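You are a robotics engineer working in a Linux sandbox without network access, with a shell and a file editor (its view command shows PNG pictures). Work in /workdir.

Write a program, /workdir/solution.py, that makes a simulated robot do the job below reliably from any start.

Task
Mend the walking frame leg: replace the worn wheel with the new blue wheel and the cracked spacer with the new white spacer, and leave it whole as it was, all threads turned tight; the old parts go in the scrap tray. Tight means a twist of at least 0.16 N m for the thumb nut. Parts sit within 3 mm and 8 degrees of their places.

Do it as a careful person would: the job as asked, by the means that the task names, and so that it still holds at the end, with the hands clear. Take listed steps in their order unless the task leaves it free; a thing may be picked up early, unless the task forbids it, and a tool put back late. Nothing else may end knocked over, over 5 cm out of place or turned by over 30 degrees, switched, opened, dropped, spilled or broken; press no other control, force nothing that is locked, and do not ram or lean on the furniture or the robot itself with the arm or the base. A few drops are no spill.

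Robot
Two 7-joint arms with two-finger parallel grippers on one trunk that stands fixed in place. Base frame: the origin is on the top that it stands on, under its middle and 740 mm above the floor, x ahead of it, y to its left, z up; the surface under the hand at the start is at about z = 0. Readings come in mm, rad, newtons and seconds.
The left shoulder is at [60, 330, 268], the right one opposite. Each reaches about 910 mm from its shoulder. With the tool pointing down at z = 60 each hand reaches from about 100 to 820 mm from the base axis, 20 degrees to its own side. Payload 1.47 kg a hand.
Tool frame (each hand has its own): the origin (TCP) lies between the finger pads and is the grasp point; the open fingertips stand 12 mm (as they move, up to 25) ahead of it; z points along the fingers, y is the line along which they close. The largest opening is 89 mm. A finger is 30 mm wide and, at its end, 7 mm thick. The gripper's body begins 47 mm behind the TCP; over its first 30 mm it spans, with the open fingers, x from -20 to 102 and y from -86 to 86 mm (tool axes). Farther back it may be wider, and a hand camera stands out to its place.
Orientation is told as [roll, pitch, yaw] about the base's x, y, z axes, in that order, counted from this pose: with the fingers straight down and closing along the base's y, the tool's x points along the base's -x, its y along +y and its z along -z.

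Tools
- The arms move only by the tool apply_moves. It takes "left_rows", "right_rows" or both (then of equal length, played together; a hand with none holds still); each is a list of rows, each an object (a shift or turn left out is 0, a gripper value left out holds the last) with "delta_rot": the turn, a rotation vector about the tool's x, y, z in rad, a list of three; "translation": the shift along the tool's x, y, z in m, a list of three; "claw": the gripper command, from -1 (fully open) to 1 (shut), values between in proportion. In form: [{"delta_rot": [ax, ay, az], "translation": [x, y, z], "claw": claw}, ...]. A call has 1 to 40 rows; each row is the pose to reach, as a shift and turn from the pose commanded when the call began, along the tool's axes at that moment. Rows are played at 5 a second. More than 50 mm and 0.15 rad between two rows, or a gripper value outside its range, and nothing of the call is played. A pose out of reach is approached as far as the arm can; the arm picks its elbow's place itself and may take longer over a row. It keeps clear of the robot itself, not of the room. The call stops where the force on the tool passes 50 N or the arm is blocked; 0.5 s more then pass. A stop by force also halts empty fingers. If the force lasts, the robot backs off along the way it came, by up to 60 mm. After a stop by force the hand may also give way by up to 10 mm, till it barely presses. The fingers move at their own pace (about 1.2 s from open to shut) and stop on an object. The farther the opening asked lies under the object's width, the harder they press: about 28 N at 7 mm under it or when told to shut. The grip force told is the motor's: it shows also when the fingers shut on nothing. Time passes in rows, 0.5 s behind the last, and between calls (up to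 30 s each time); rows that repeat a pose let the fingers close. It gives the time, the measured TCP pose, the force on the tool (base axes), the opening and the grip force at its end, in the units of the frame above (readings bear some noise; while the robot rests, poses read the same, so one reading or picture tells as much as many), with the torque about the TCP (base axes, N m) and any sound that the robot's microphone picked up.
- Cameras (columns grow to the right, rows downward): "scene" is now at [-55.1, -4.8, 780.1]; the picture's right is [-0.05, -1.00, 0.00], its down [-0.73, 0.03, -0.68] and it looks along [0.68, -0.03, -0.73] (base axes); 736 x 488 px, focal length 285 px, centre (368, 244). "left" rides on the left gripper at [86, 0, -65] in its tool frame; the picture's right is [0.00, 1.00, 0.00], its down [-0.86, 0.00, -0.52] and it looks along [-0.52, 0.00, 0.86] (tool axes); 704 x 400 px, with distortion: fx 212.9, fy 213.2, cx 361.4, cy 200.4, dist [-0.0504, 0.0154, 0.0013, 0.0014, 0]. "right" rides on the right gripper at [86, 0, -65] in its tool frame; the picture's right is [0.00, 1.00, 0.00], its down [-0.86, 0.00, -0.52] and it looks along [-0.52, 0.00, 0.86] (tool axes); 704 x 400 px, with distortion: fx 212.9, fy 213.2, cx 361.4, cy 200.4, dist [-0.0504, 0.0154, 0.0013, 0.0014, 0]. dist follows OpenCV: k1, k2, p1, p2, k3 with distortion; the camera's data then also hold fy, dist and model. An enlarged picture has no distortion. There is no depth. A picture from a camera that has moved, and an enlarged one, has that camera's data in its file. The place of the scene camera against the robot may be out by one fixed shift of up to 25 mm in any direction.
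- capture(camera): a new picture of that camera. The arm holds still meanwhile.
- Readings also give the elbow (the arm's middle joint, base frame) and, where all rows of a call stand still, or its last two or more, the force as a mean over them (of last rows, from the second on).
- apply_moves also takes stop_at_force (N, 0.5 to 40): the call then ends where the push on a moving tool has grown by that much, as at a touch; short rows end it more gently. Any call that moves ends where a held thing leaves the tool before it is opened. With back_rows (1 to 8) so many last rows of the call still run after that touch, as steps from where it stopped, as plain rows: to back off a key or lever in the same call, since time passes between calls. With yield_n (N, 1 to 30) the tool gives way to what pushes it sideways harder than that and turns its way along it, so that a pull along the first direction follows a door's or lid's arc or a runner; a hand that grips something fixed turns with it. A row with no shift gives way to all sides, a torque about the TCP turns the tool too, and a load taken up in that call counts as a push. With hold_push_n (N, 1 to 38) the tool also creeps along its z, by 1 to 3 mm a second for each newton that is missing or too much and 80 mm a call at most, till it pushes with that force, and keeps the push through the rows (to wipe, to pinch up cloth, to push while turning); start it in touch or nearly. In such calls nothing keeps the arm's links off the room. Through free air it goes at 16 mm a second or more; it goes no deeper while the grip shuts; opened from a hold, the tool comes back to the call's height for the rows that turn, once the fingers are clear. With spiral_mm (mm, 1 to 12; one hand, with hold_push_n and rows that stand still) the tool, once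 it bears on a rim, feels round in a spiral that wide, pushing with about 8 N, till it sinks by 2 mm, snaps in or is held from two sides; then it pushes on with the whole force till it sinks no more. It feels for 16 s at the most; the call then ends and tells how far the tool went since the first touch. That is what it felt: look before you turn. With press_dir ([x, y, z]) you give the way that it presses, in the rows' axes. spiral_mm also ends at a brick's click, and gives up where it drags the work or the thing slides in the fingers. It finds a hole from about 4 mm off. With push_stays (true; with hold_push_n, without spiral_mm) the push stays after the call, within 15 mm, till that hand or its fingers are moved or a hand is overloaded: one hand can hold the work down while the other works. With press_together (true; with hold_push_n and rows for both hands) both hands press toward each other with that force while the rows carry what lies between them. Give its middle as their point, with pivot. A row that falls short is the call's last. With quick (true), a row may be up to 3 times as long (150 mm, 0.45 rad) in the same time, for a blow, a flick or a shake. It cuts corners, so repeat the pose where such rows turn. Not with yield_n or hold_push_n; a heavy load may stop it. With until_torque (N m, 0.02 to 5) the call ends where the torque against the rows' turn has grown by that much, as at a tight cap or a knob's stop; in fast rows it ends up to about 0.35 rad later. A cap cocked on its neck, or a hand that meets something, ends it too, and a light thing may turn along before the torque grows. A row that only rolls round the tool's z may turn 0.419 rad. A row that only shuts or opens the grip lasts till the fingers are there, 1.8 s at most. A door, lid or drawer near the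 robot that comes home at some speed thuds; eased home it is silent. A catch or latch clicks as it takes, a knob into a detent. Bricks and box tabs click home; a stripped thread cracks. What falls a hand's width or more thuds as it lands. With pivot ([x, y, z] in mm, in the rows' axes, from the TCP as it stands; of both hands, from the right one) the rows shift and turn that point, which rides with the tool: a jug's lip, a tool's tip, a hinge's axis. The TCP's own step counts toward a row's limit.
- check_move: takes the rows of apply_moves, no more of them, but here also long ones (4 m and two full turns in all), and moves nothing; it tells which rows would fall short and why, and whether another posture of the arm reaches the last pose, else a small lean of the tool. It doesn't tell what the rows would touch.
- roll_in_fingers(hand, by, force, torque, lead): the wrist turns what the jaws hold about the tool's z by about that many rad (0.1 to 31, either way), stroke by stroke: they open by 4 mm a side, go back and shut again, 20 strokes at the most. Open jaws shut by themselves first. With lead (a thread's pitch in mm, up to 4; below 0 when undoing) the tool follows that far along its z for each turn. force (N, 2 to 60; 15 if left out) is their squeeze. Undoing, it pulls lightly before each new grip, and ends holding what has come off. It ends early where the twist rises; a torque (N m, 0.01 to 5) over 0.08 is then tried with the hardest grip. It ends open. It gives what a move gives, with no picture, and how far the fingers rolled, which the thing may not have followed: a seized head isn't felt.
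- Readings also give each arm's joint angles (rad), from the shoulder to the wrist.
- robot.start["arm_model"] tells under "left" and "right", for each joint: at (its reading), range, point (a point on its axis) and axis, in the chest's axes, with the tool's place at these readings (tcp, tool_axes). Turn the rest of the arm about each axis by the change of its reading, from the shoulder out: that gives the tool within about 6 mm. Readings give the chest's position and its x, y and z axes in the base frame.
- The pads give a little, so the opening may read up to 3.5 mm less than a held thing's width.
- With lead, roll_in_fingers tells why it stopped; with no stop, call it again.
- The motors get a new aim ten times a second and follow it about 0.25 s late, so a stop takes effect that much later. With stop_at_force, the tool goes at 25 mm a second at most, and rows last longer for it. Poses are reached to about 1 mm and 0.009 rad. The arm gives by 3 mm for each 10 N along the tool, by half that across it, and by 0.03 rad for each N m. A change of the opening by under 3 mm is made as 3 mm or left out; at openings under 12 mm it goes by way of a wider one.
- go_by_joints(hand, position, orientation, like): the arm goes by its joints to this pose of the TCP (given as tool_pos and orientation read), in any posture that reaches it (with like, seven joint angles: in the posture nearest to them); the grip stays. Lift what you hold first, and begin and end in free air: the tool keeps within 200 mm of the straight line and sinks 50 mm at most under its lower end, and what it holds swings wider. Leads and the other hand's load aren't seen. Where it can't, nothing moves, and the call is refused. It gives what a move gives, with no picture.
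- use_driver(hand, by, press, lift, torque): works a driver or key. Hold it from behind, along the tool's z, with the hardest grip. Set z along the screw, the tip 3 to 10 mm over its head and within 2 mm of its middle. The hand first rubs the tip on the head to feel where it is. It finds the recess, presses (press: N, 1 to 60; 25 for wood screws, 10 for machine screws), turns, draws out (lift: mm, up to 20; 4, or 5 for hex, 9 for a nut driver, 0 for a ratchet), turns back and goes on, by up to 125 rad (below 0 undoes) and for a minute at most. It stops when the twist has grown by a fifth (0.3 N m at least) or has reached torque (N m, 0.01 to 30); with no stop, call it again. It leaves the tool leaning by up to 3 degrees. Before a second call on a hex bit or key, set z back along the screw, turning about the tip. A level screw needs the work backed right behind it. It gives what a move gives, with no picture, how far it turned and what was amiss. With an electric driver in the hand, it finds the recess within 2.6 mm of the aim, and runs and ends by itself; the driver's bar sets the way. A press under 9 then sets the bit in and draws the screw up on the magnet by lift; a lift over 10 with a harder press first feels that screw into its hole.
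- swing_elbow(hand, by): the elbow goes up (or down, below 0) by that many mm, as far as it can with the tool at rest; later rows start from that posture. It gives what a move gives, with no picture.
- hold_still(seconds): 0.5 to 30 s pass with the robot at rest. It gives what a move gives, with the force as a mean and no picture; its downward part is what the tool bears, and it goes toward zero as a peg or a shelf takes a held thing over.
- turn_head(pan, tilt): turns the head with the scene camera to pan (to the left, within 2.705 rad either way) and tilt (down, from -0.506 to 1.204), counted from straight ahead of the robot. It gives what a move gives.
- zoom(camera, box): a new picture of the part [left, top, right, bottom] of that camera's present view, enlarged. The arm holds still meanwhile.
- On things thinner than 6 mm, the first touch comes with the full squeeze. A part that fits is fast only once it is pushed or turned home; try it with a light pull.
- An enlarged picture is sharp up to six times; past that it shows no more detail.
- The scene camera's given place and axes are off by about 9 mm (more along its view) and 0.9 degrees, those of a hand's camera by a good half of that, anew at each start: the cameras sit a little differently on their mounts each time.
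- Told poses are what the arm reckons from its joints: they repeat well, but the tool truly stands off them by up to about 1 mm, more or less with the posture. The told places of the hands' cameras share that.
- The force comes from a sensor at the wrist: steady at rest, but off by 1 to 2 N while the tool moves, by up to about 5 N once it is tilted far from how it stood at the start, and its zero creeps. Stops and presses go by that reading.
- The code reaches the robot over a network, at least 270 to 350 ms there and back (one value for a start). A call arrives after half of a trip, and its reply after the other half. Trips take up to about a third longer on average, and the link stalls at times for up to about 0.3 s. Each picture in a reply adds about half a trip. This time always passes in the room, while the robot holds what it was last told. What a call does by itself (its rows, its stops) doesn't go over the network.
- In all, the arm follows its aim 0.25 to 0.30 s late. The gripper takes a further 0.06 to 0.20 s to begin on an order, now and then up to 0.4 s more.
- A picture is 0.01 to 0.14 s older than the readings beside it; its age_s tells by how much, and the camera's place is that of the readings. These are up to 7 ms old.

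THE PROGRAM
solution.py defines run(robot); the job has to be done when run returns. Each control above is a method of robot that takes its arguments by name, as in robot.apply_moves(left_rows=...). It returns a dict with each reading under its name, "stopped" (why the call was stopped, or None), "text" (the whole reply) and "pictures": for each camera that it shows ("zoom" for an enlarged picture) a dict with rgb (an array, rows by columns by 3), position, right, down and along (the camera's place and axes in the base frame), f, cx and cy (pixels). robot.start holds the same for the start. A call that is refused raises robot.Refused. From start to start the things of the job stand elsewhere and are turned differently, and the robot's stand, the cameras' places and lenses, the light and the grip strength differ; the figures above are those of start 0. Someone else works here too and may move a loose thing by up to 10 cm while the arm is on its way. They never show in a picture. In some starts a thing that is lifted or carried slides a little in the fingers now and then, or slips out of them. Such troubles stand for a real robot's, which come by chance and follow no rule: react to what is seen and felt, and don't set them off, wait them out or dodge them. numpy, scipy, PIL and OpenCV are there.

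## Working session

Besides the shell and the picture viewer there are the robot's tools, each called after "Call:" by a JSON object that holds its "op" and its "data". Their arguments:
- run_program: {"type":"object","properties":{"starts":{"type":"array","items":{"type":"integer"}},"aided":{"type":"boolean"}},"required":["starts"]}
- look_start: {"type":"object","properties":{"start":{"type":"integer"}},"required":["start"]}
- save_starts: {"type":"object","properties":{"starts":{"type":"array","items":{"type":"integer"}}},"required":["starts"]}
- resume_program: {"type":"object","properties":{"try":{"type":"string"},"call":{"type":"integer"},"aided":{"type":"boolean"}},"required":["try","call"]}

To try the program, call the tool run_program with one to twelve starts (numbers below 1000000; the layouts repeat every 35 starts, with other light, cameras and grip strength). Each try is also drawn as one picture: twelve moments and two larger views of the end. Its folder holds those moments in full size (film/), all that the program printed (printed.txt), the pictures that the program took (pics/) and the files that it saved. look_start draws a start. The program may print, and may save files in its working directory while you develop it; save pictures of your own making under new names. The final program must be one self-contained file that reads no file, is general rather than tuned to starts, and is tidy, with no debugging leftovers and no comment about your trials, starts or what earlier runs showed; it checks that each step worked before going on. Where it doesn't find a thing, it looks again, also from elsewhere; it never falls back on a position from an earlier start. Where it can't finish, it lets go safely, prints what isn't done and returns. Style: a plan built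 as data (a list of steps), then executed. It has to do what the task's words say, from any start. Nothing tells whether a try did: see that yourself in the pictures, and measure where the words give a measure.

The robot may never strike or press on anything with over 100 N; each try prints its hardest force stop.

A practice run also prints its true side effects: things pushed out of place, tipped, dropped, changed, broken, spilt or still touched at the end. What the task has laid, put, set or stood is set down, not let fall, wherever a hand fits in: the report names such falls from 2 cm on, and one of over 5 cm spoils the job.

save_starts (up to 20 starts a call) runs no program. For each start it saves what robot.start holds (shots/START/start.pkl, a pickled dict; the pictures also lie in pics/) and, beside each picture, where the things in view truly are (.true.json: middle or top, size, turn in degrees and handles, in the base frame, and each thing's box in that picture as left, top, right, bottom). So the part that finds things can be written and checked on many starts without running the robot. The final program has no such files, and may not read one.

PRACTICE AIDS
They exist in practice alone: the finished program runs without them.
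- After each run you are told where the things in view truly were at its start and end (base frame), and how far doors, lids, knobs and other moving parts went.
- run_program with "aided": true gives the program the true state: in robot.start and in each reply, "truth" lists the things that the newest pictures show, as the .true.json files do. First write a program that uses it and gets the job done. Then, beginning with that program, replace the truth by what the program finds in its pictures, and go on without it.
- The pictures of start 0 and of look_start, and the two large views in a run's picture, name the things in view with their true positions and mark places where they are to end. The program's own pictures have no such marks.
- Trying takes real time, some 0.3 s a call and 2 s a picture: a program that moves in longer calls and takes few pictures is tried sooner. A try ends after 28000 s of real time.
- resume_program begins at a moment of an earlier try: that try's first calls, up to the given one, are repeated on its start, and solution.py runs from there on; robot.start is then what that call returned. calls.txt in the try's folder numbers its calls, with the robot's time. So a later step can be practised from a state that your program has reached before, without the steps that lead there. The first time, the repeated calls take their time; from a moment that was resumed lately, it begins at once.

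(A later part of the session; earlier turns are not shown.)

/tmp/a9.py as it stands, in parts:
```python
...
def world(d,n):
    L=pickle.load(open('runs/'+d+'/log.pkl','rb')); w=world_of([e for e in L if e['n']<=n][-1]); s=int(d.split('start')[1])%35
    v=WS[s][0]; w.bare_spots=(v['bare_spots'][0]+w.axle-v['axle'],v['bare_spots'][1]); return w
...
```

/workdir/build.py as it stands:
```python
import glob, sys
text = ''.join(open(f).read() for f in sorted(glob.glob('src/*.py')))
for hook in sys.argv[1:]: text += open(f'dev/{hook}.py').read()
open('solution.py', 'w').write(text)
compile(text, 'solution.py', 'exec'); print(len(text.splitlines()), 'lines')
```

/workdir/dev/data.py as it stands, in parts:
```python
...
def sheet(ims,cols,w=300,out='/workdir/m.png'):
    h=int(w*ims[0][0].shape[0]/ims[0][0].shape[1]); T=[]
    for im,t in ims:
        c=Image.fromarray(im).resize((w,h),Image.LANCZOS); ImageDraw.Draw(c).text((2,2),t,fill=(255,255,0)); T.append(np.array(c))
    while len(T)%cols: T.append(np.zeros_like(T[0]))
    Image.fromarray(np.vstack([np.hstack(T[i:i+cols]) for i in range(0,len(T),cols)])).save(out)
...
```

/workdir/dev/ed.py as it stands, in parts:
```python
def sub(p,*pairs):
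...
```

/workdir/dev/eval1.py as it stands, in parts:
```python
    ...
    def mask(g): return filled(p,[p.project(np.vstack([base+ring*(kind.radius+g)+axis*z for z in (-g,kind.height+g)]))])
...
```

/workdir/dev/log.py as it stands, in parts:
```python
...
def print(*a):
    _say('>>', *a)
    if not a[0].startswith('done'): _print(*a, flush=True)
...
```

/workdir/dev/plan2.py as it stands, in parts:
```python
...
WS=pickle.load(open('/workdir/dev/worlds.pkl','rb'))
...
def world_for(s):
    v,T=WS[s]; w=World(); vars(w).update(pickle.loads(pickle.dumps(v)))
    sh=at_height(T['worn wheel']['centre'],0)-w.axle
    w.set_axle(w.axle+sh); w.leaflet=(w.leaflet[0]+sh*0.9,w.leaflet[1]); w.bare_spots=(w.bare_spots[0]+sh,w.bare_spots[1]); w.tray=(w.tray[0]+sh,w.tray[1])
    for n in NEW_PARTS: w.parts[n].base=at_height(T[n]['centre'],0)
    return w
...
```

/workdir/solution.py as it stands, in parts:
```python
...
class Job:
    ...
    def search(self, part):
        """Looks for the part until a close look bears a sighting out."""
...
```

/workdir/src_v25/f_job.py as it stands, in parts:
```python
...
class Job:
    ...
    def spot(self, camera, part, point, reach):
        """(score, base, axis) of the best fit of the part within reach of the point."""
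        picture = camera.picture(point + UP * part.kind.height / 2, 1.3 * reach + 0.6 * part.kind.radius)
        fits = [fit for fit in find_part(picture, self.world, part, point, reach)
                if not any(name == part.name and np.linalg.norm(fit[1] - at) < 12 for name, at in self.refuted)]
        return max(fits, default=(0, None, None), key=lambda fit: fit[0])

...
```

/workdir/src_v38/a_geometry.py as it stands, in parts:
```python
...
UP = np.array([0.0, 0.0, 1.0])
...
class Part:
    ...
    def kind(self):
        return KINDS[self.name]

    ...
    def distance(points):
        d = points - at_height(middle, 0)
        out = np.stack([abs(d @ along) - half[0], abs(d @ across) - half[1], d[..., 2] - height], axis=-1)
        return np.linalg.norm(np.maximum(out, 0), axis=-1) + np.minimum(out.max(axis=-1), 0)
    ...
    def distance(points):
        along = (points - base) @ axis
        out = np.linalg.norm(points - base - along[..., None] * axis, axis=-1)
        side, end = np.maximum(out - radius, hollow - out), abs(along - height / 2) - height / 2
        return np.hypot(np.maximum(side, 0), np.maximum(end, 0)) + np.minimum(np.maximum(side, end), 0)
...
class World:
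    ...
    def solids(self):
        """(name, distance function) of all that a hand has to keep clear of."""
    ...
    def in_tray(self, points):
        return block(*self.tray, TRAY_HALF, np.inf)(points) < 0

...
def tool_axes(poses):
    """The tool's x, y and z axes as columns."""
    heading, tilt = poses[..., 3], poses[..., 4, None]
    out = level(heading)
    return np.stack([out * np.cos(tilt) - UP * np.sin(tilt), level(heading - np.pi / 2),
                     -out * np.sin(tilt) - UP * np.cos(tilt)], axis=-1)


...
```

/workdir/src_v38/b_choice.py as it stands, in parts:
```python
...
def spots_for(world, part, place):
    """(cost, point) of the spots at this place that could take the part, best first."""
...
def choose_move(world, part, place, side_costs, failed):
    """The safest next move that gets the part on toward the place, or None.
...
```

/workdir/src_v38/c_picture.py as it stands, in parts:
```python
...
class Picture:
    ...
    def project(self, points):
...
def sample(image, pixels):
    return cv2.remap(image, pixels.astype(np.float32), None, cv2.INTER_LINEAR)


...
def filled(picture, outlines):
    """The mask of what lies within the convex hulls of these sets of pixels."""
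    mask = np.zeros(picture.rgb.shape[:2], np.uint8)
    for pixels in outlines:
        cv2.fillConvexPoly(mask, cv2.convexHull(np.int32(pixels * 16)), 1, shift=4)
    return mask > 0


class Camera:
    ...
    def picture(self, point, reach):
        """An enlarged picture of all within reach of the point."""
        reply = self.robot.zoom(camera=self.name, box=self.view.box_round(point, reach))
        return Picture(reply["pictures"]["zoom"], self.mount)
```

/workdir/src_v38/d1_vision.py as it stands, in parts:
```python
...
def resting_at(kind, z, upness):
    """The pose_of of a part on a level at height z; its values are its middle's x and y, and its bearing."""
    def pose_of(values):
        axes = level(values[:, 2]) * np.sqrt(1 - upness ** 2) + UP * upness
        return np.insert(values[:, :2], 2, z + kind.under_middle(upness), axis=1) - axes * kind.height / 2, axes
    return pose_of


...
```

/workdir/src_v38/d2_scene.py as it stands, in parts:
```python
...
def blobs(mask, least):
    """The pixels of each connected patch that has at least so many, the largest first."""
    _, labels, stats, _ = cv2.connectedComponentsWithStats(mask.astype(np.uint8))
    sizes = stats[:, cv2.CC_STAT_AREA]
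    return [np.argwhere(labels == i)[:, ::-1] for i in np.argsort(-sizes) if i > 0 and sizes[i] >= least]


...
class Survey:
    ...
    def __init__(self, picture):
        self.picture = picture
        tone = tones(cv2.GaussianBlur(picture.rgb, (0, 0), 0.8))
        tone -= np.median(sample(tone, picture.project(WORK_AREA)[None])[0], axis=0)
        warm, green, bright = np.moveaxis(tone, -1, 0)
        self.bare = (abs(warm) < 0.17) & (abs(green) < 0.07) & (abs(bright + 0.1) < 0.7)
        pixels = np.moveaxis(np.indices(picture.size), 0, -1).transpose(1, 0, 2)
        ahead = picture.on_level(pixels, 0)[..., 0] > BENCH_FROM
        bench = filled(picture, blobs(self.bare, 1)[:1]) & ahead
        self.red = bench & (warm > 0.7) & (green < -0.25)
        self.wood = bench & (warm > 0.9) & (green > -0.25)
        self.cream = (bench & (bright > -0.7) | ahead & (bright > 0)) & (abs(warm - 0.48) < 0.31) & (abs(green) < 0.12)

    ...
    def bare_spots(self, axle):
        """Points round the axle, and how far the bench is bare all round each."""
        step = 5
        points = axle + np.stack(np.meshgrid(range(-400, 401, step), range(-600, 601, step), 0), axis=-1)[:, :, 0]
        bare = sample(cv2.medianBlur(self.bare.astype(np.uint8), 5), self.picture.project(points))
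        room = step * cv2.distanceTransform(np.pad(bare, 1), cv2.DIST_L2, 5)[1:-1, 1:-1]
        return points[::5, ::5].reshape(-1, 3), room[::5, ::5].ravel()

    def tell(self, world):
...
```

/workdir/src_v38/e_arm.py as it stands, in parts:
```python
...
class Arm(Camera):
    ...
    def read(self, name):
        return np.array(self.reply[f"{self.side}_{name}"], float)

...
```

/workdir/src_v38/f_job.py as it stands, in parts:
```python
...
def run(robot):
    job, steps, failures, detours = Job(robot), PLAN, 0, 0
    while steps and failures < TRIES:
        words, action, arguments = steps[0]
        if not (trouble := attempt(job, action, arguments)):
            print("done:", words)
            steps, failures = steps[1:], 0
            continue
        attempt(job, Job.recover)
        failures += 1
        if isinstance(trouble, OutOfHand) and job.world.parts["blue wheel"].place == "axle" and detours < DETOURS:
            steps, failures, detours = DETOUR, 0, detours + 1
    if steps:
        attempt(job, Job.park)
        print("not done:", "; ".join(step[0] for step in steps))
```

Call:
{"op": "resume_program", "data": {"try": "038_start116", "call": 77, "aided": true}}

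```text
start 116: the program ran to its end; ended at 150 s after 1 calls; force stops 0; side effects: walker cap is still touched; picture: runs/042_start116/film.png
truly, at the start (base frame, mm): white spacer middle [742.0, 214.0, 8.0], turned 35.0 degrees; blue wheel middle [498.0, 145.0, 19.0], turned -122.0 degrees; thumb nut middle [540.0, -10.0, 124.0], turned 90.0 degrees; end cap middle [540.0, -10.0, 144.0], turned 90.0 degrees; worn wheel middle [540.0, -10.0, 87.0], turned 90.0 degrees; scrap tray top [691.0, -234.0, 4.0], turned 95.0 degrees; leaflet middle [279.0, -49.0, 133.0], turned 89.0 degrees
truly, at the end (base frame, mm): white spacer middle [742.0, 214.0, 8.0], turned 35.0 degrees; blue wheel middle [498.0, 145.0, 19.0], turned -122.0 degrees; steel collar middle [540.0, -10.0, 111.0], turned 90.0 degrees; thumb nut middle [540.0, -10.0, 124.0], turned 90.0 degrees; end cap middle [739.0, 39.0, 57.0], turned -13.0 degrees; worn wheel middle [540.0, -10.0, 87.0], turned 90.0 degrees; cracked spacer middle [540.0, -10.0, 60.0], turned 90.0 degrees; scrap tray top [691.0, -234.0, 4.0], turned 95.0 degrees; scrap tray middle [691.0, -234.0, 13.0], turned 95.0 degrees; leaflet middle [279.0, -49.0, 133.0], turned 89.0 degrees
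['time: 149.1', 'left_tool_pos: [726.7, 33.2, 77.4]', 'left_orientation: [-0.002, 0.524, -2.75]', 'left_ft_force: [0.3, -0.2, -0.6]', 'left_finger_gap: 16.8', 'left_grip_force: 27.5']
[([739.0, 39.0, 57.0], 120)]
```

```bash
cd /workdir && cp dev/candidate_v38.py solution.py && ls runs | tail -4
```

```text
039_start116
040_start116
041_start116
042_start116
```

```bash
cd /workdir && cat dev/plan2.py | head -30 && grep -n "bare_spots" src/*.py dev/*.py | cut -c1-170
```

```text
exec(open('/workdir/dev/data.py').read())
import time,sys
WS=pickle.load(open('/workdir/dev/worlds.pkl','rb'))
STEPS=[('end cap','bench'),('thumb nut','bench'),('steel collar','bench'),('worn wheel','tray'),('cracked spacer','tray'),('white spacer','axle'),('blue wheel','axle'),('steel collar','axle'),('thumb nut','axle'),('end cap','axle')]
def world_for(s):
    v,T=WS[s]; w=World(); vars(w).update(pickle.loads(pickle.dumps(v)))
    sh=at_height(T['worn wheel']['centre'],0)-w.axle
    w.set_axle(w.axle+sh); w.leaflet=(w.leaflet[0]+sh*0.9,w.leaflet[1]); w.bare_spots=(w.bare_spots[0]+sh,w.bare_spots[1]); w.tray=(w.tray[0]+sh,w.tray[1])
    for n in NEW_PARTS: w.parts[n].base=at_height(T[n]['centre'],0)
    return w
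if __name__=='__main__':
  for s in [int(a) for a in sys.argv[1:]] or sorted(WS):
    try: w=world_for(s)
    except KeyError as k: print(s,'no truth',k); continue
    t0=time.time(); out=[]
    d={k:np.linalg.norm(w.axle[:2]-r.shoulder[:2]) for k,r in REACH.items()}; worker=min(d,key=d.get)
    sc={k:0 if k==worker else 40 for k in d}
    try:
        for n,pl in STEPS:
            p=w.parts[n]; o=n[:1]+n.split()[1][0]+':'
            for k in range(3):
                if p.place==pl: break
                t=choose_transfer(w,p,pl,sc)
                if t is None: raise Trouble('none')
                sc={k:0 if k==t.side else 40 for k in d}; tilt=t.take[4]
                a=raised(t.take,lift_from(w,p,p.base)); b=raised(t.put,lift_from(w,p,t.spot)); p.place='hand'
                way=REACH[t.side].route(a,b,w.solids(),p.kind.width,load_balls(p.kind,grip_offset(p.kind,tilt),-downward(tilt)))
                o+=f"{t.side[0].upper()}{np.degrees(tilt):.0f}/{t.cost:.0f}"+('>' if t.place!=pl else '')
                p.place=t.place; p.base=t.spot
            out.append(o)
src/a_geometry.py:212:        self.bare_spots = None      # points on the bench top, and how far it is bare all round each
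src/b_choice.py:39:    spots, bare = world.bare_spots
src/d2_scene.py:102:    def bare_spots(self, axle):
src/d2_scene.py:112:        world.tray, world.bare_spots = find_tray(self.picture), self.bare_spots(world.axle)
dev/aid.py:16:    world.bare_spots = np.array([[x, y, 0] for x in world.axle[0] + np.arange(-200, 211, 30) for y in world.axle[1] + np.arange(-450, 400, 30)], float)
dev/candidate_v38.py:212:        self.bare_spots = None      # points on the bench top, and how far it is bare all round each
dev/candidate_v38.py:537:    spots, bare = world.bare_spots
dev/candidate_v38.py:1232:    def bare_spots(self, axle):
dev/candidate_v38.py:1242:        world.tray, world.bare_spots = find_tray(self.picture), self.bare_spots(world.axle)
dev/fallback_v33.py:203:        self.bare_spots = None      # points on the bench top, and how far it is bare all round each
dev/fallback_v33.py:518:    spots, bare = world.bare_spots
dev/fallback_v33.py:1122:    def bare_spots(self, axle):
dev/fallback_v33.py:1132:        world.tray, world.bare_spots = find_tray(self.picture), self.bare_spots(world.axle)
dev/log.py:52:            e['world'] = pickle.dumps({k: v for k, v in vars(job.world).items() if k not in ('parts', 'bare_spots')}); e['head'] = job.head.mount
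dev/plan2.py:8:    w.set_axle(w.axle+sh); w.leaflet=(w.leaflet[0]+sh*0.9,w.leaflet[1]); w.bare_spots=(w.bare_spots[0]+sh,w.bare_spots[1]); w.tray=(w.tray[0]+sh,w.tray[1])
dev/plan_test.py:16:    w.bare_spots=np.array([[x,y,0] for x in w.axle[0]+np.arange(-200,211,30) for y in w.axle[1]+np.arange(-450,400,30)],float)
dev/resc2.py:7:    w=world_of(e); w.bare_spots=WS[s][0]['bare_spots']; p=w.parts[name]; p.axis=unit(np.array(axis,float)); p.base=np.array(c,float)-p.axis*p.kind.height/2
```

```bash
cd /workdir && grep -ln "worlds.pkl" dev/*.py; for f in $(grep -l "dump.*worlds.pkl" dev/*.py); do echo "== $f"; cat $f; done; cat dev/hem2.py | head -40
```

```text
dev/plan2.py
dev/resc2.py
dev/surv.py
== dev/surv.py
exec(open('/workdir/dev/data.py').read())
import time
LEAF=json.load(open('/workdir/dev/leaf.json'))
W={}
for d in SURVEY+['/workdir/runs/026_start13']:
    L=entries(d); T=alltruth(L)
    sc=[e for e in L if e['cam']=='scene']
    e=sc[0] if 'zoom' in sc[0]['file'] else sc[1]
    p=pic(e); s=Survey(p); w=World()
    try:
        w.set_axle(s.axle()); s.tell(w)
        cap=T.get('end cap',{}).get('centre'); tr=T.get('scrap tray',{}); tr=tr.get('top',tr.get('centre'))
        lf=[l for l in LEAF if cap and tr and abs(l[0][0]-cap[0])<6 and abs(l[0][1]-cap[1])<6 and abs(l[0][2]-tr[0])<8 and abs(l[0][3]-tr[1])<8]
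        print(d[-7:],w.axle[:2].round(),cap and cap[:2],'leaf',w.leaflet[0][:2].round(),round(np.degrees(np.arctan2(w.leaflet[1][1,0],w.leaflet[1][0,0]))),lf and lf[0][1][:2])
        W[int(d.split('start')[1])]=(vars(w),T)
    except Trouble as t: print(d[-11:],t)
pickle.dump({k:({a:b for a,b in v.items() if a!='parts'},T) for k,(v,T) in W.items()},open('/workdir/dev/worlds.pkl','wb'))
# dropped small parts that hug something: which move is chosen?
exec(open('/workdir/dev/plan2.py').read().split("if __name__")[0])
import multiprocessing as mp, collections
def case(i):
    rng=np.random.default_rng(i); S=[s for s in sorted(WS) if s!=9]; s=S[rng.integers(len(S))]; w=world_for(s)
    name=['end cap','steel collar','white spacer','thumb nut','cracked spacer','cracked spacer'][i%6]
    for n in ('end cap','thumb nut','steel collar','worn wheel','cracked spacer'): w.parts[n].place='hand'
    p=w.parts[name]; k=p.kind; p.place='bench'; u=1 if name=='steel collar' else rng.choice([0,1])
    while True:
        c=w.axle+[rng.uniform(-170,170),rng.uniform(-300,150),0]
        room=min(d(c+UP*10)-(8 if n=='leaflet' else 0) for n,d in w.solids() if n!=name)-k.radius
        if 0<room<15 and not w.in_tray(c): break
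    b,a=resting_at(k,0,u)(np.array([[c[0],c[1],rng.uniform(0,6.28)]])); p.base,p.axis=b[0],a[0]
    return s,w,p
def one(i):
    s,w,p=case(i); out=[]; c=(p.middle-w.axle)[:2].round(); sc={'left':0,'right':40}; pl='tray' if p.name.startswith('cr') else 'axle'
    near=min((d(p.middle),n) for n,d in w.solids() if n!=p.name)[1]
    for j in range(3):
        m=choose_move(w,p,pl,sc,[])
        if m is None: out.append('NONE'); break
        if m.place!='aside':
            room=REACH[m.side].margins(m.take[None],[x for x in w.solids() if x[0]!=p.name],p.width_along(level(m.take[3]+np.pi/2))+m.open_by)[1][0]
            out.append('grip' if room>SNUG else 'tight'); break
        out.append('nudge'); p.base=m.spot
    return i,s,p.name,near,c,' '.join(out)
if __name__=='__main__':
    with mp.Pool(2) as P: R=P.map(one,range(int(sys.argv[1])),1)
    print(collections.Counter(r[-1] for r in R))
    for r in R:
        if not r[-1].endswith('grip'): print(*r)
```

```bash
cd /workdir && cat > /tmp/e3.py <<'E'
import sys; sys.path.insert(0,'/workdir/dev')
from ed import sub
sub('/workdir/src/a_geometry.py',
('''        self.bare_spots = None      # points on the bench top, and how far it is bare all round each
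''','''        self.bare_spots = None      # points on the bench top, how far it is bare round each, how far its edge is
'''))
sub('/workdir/src/b_choice.py',
('''    spots, bare = world.bare_spots
    off_axle = np.linalg.norm(spots - world.axle, axis=1)
    spots = spots[(bare > kind.radius + 15) & ~world.in_tray(spots) & (off_axle > 120)]
    room = np.min([distance(spots + 10 * UP) for name, distance in world.solids() if name != part.name], axis=0)
    room -= kind.radius
    cost = 0.12 * np.linalg.norm(spots - world.axle, axis=1) + 0.8 * np.maximum(0, 70 - room)
    return [(cost[i], spots[i]) for i in np.argsort(cost) if room[i] > 32]
''','''    spots, bare, to_edge = world.bare_spots
    off_axle = np.linalg.norm(spots - world.axle, axis=1)
    room = np.min([distance(spots + 10 * UP) for name, distance in world.solids() if name != part.name], axis=0)
    room -= kind.radius
    free = (bare > kind.radius + 15) & ~world.in_tray(spots) & (off_axle > 120) & (room > 32) & (to_edge > 90)
    cost = 0.12 * off_axle + 0.8 * np.maximum(0, 70 - room) + 0.6 * np.maximum(0, 200 - to_edge)
    return [(cost[i], spots[i]) for i in np.argsort(cost) if free[i]]
'''))
sub('/workdir/src/d2_scene.py',
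('''        bench = filled(picture, blobs(self.bare, 1)[:1]) & ahead
''','''        self.top = filled(picture, blobs(self.bare, 1)[:1])
        bench = self.top & ahead
'''),
('''        """Points round the axle, and how far the bench is bare all round each."""
''','''        """Points round the axle, how far the bench is bare all round each, and how far its edge is."""
'''),
('''        bare = sample(cv2.medianBlur(self.bare.astype(np.uint8), 5), self.picture.project(points))
        room = step * cv2.distanceTransform(np.pad(bare, 1), cv2.DIST_L2, 5)[1:-1, 1:-1]
        return points[::5, ::5].reshape(-1, 3), room[::5, ::5].ravel()
''','''
        def depth_in(mask):
            inside = sample(cv2.medianBlur(mask.astype(np.uint8), 5), self.picture.project(points))
            return step * cv2.distanceTransform(np.pad(inside, 1), cv2.DIST_L2, 5)[1:-1:5, 1:-1:5].ravel()
        return points[::5, ::5].reshape(-1, 3), depth_in(self.bare), depth_in(self.top)
'''))
sub('/workdir/dev/plan2.py',('w.bare_spots[1]);','*w.bare_spots[1:]);'))
sub('/workdir/src/f_job.py',
('''        failures += 1
''','''        failures += 3 if isinstance(trouble, OutOfHand) else 1
'''))
E
python3 /tmp/e3.py; cp dev/worlds.pkl dev/worlds_old.pkl; timeout 500 python3 dev/surv.py 2>&1 | tail -3; cat > /tmp/v.py <<'E'
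exec(open('/workdir/dev/plan2.py').read().split("if __name__")[0])
ims=[]
for s in sorted(WS)[::2][:15]:
    w=world_for(s); P,b,e=w.bare_spots; im=np.zeros((300,400,3),np.uint8)
    px=lambda p:(int(200-p[1]/3.2),int(300-(p[0]-100)/3.2))
    for p,bb,ee in zip(P,b,e): cv2.circle(im,px(p),3,(int(min(ee,255)),int(min(ee,255)),60 if ee>0 else 0),-1)
    for n in ('end cap',):
        for c,p in spots_for(w,w.parts[n],'bench')[:10]: cv2.circle(im,px(p),3,(0,255,0),-1)
    cv2.circle(im,px(w.axle),19,(255,0,0),1); cv2.circle(im,px(w.parts['blue wheel'].base),19,(0,0,255),2)
    ims.append((im,'%d n=%d'%(s,len(spots_for(w,w.parts['end cap'],'bench')))))
sheet(ims,5,300)
E
python3 /tmp/v.py
```

```text
start34 [626. 105.] [590.0, 90.0] leaf [395.  39.] -9 [[371.0, 35.0, 133.0], 80.0]
start63 [599. -71.] [590.0, -60.0] leaf [379. -81.] 11 [[365.0, -72.0, 133.0], 101.0]
start13 [684. 207.] [698.0, -62.0] leaf [449. 153.] -4 []
```

View /workdir/m.png

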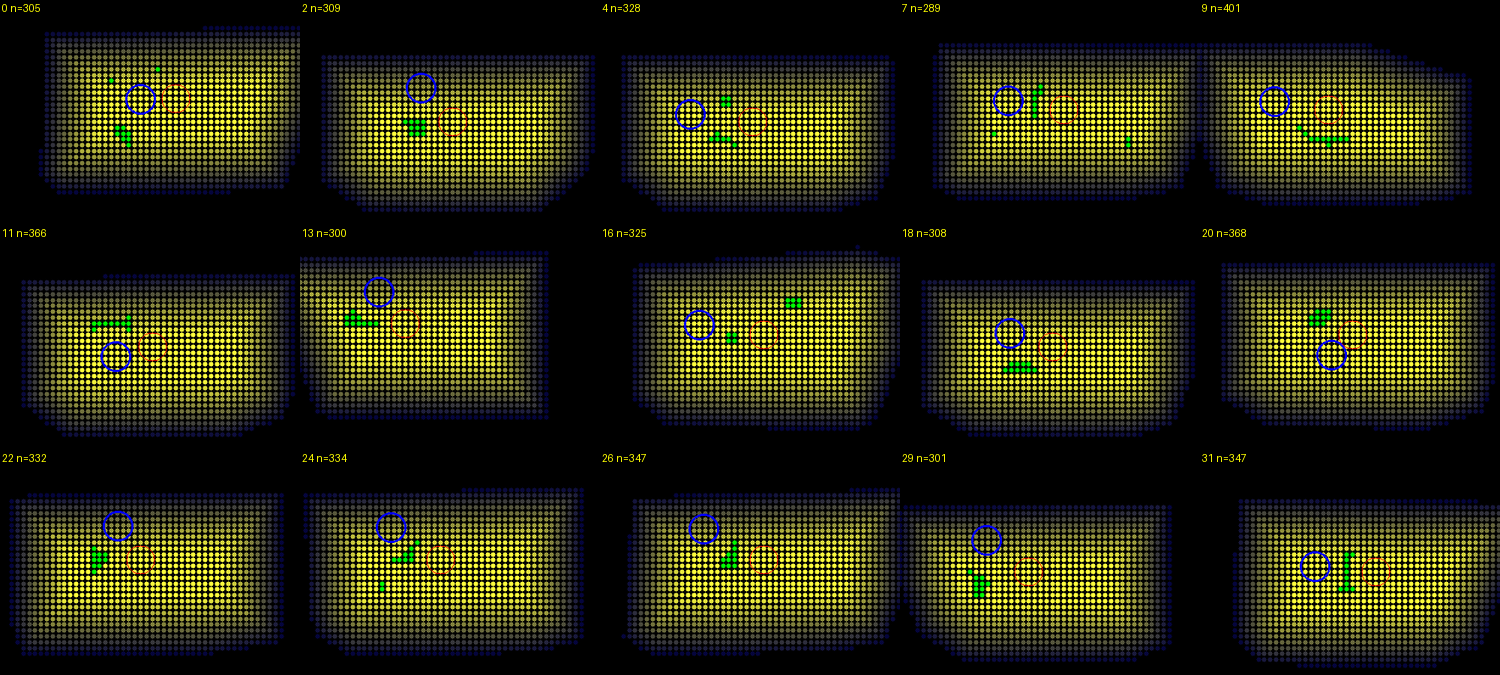

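```bash
cd /workdir && (timeout 550 python3 dev/plan2.py 2>&1 | awk '{printf "%s | ", $0} NR%2==0{print ""}' | cut -c1-200) & 
cd /workdir && cat > dev/turn.py <<'E'
# fallen parts in the open: do the rescue carries stand them up?
exec(open('/workdir/dev/plan2.py').read().split("if __name__")[0])
import collections
R=collections.Counter()
for i in range(int(sys.argv[1])):
    rng=np.random.default_rng(i); S=[s for s in sorted(WS) if s!=9]; s=S[rng.integers(len(S))]; w=world_for(s)
    name,u=[('end cap',-1),('end cap',0),('white spacer',0),('steel collar',0),('end cap',-0.7)][i%5]
    p=w.parts[name]; k=p.kind; p.place='bench'
    while True:
        c=w.axle+[rng.uniform(-120,200),rng.uniform(-100,300),0]
        if min(d(c+UP*10) for n,d in w.solids() if n!=name)-k.radius>45 and np.linalg.norm(c-w.axle)>110 and not w.in_tray(c): break
    b,a=resting_at(k,0,u)(np.array([[c[0],c[1],rng.uniform(0,6.28)]])); p.base,p.axis=b[0],a[0]; out=[]
    for j in range(7):
        m=choose_move(w,p,'axle',{'left':0,'right':40},[])
        if m is None: out.append('NONE'); break
        if m.place=='aside': p.base=m.spot; out.append('n'); continue
        ax=tool_axes(m.put)@(p.axis@tool_axes(m.take)); 
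        if k.bore[1] and ax[2]<0: ax=-ax
        u=1 if ax[2]>0.8 else -1 if ax[2]<-0.9 else 0; out.append(str(u))
        if u==1: break
        b,a=resting_at(k,0,u)(np.array([[*m.spot[:2],np.arctan2(ax[1],ax[0])]])); p.base,p.axis=b[0],a[0]
    R[name,' '.join(out)]+=1
for k in sorted(R): print(k,R[k])
E
timeout 550 python3 dev/turn.py 40; wait
```

```text
('end cap', '-1 0 1') 2
('end cap', '0 0 1') 5
('end cap', '0 1') 12
('end cap', '1') 5
('steel collar', '0 1') 6
('steel collar', '1') 2
('white spacer', '0 1') 1
('white spacer', '1') 7
0 ww:R-15/39 cs:R30/75 ws:L30/76 bw:L-15/37 8s | 1 ww:R-15/38 cs:R30/77 ws:L30/97 bw:L-15/37 6s | 
2 ww:R0/23 cs:R30/45 ws:R15/134>R30/26 bw:L0/40 3s | 3 ww:L-15/49 cs:R30/96 ws:L30/71 bw:L15/12 4s | 
4 ww:R0/23 cs:R30/52 ws:R30/67 bw:L15/53 2s | 5 ww:R-15/40 cs:R30/64 ws:R30/56 bw:R-15/30 2s | 
7 ww:R0/62 cs:R30/61 ws:L30/130 bw:L15/17 5s | 8 ww:R0/63 cs:R30/48 ws:R30/65 bw:L0/40 2s | 
9 TROUBLE worn wheel none 1s | 10 ww:R0/23 cs:R30/46 ws:R30/89 bw:R-15/31 2s | 
11 ww:R0/63 cs:R30/52 ws:L30/71 bw:L15/14 2s | 12 ww:R0/72 cs:R30/79 ws:R30/63 bw:L15/52 2s | 
13 ww:R30/121 cs:R30/178>R-15/81 ws:R-15/179>R30/50 bw:L-15/60 6s | 14 ww:R0/23 cs:R30/45 ws:R30/61 bw:R0/21 2s | 
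16 ww:R0/23 cs:R30/61 ws:R30/75 bw:L15/56 1s | 17 ww:R0/22 cs:R30/63 ws:R30/46 bw:R0/19 2s | 
18 ww:R0/31 cs:R30/61 ws:R30/55 bw:R-15/30 1s | 19 ww:R0/22 cs:R30/65 ws:R30/49 bw:R-15/21 2s | 
20 ww:R0/62 cs:R30/46 ws:L30/67 bw:L0/15 2s | 21 ww:R0/34 cs:R30/66 ws:R30/54 bw:R30/92 2s | 
22 ww:R0/70 cs:R30/70 ws:L30/97 bw:L-15/15 6s | 23 ww:R0/72 cs:R30/68 ws:L30/68 bw:L15/12 2s | 
24 ww:R0/70 cs:R30/64 ws:R30/68 bw:L0/48 2s | 25 ww:R-15/79 cs:R30/64 ws:L30/66 bw:L0/13 1s | 
26 ww:R0/32 cs:R30/68 ws:R30/60 bw:L-15/55 2s | 27 ww:R-15/87 cs:R30/82 ws:L30/73 bw:L15/12 1s | 
29 ww:R0/73 cs:R30/83 ws:R30/58 bw:L0/40 2s | 30 ww:R0/73 cs:R30/59 ws:R30/61 bw:L0/40 2s | 
31 ww:R0/22 cs:R30/50 ws:R30/41 bw:R0/26 2s | 32 ww:R0/64 cs:R30/50 ws:L30/65 bw:L15/12 2s | 
33 ww:R0/24 cs:R30/50 ws:R30/31 bw:L15/59 1s | 34 ww:R-15/79 cs:R30/74 ws:L30/71 bw:L15/13 2s | 
63 ww:R0/38 cs:R30/62 ws:L30/147 bw:L15/17 5s | 
```

```bash
cd /workdir && python3 - <<'E'
exec(open('/workdir/dev/data.py').read())
ims=[]
for s,lo,hi in ((117,183,194),(121,149,160),(123,150,164)):
    F=sorted(glob.glob(f'/workdir/runs/038_start{s}/pics/*_zoom.png'),key=lambda f:int(os.path.basename(f).split('_')[0]))
    Z=[l.split() for l in open(f'/workdir/runs/038_start{s}/calls.txt') if 'zoom' in l]
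    row=[(np.array(Image.open(f).convert('RGB')),f'{s} call {z[0]} t={z[1]}') for f,z in zip(F,Z) if lo<=int(z[0])<=hi]
    row=row[:4]+row[-1:]; ims+=row
sheet(ims,5,300)
E
```

```text
(no output)
```

View /workdir/m.png

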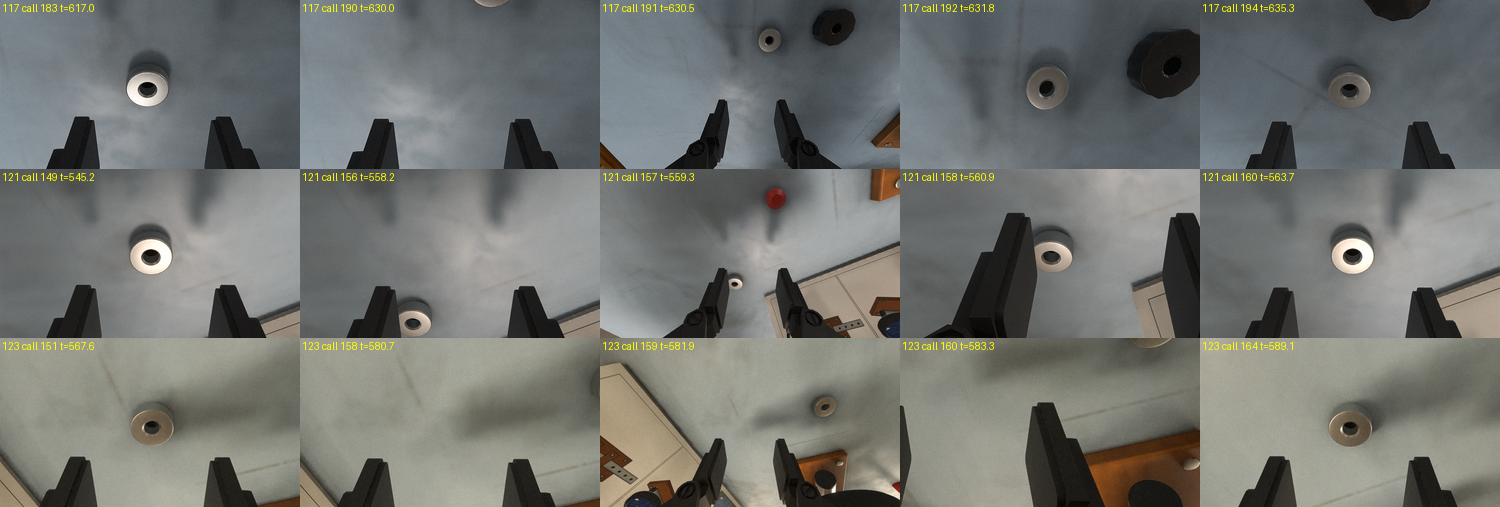

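```bash
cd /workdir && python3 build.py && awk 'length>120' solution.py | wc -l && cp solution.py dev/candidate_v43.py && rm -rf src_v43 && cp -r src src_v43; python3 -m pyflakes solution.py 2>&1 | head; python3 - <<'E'
import ast,re
s=open('/workdir/solution.py').read(); t=ast.parse(s)
names=[n.name for n in ast.walk(t) if isinstance(n,(ast.FunctionDef,ast.ClassDef))]+re.findall(r'\b[A-Z][A-Z_]{2,}\b',s)
print('unused:',[n for n in set(names) if len(re.findall(r'\b'+n+r'\b',s))<2 and not n.startswith('__')])
print([l for l in s.splitlines() if re.search(r'open\(|truth|pickle|\bstart \d|trial|debug',l)])
E
```

```text
2044 lines
0
python3.13: No module named pyflakes
unused: ['CC_STAT_AREA', 'INTER_LINEAR']
[]
```

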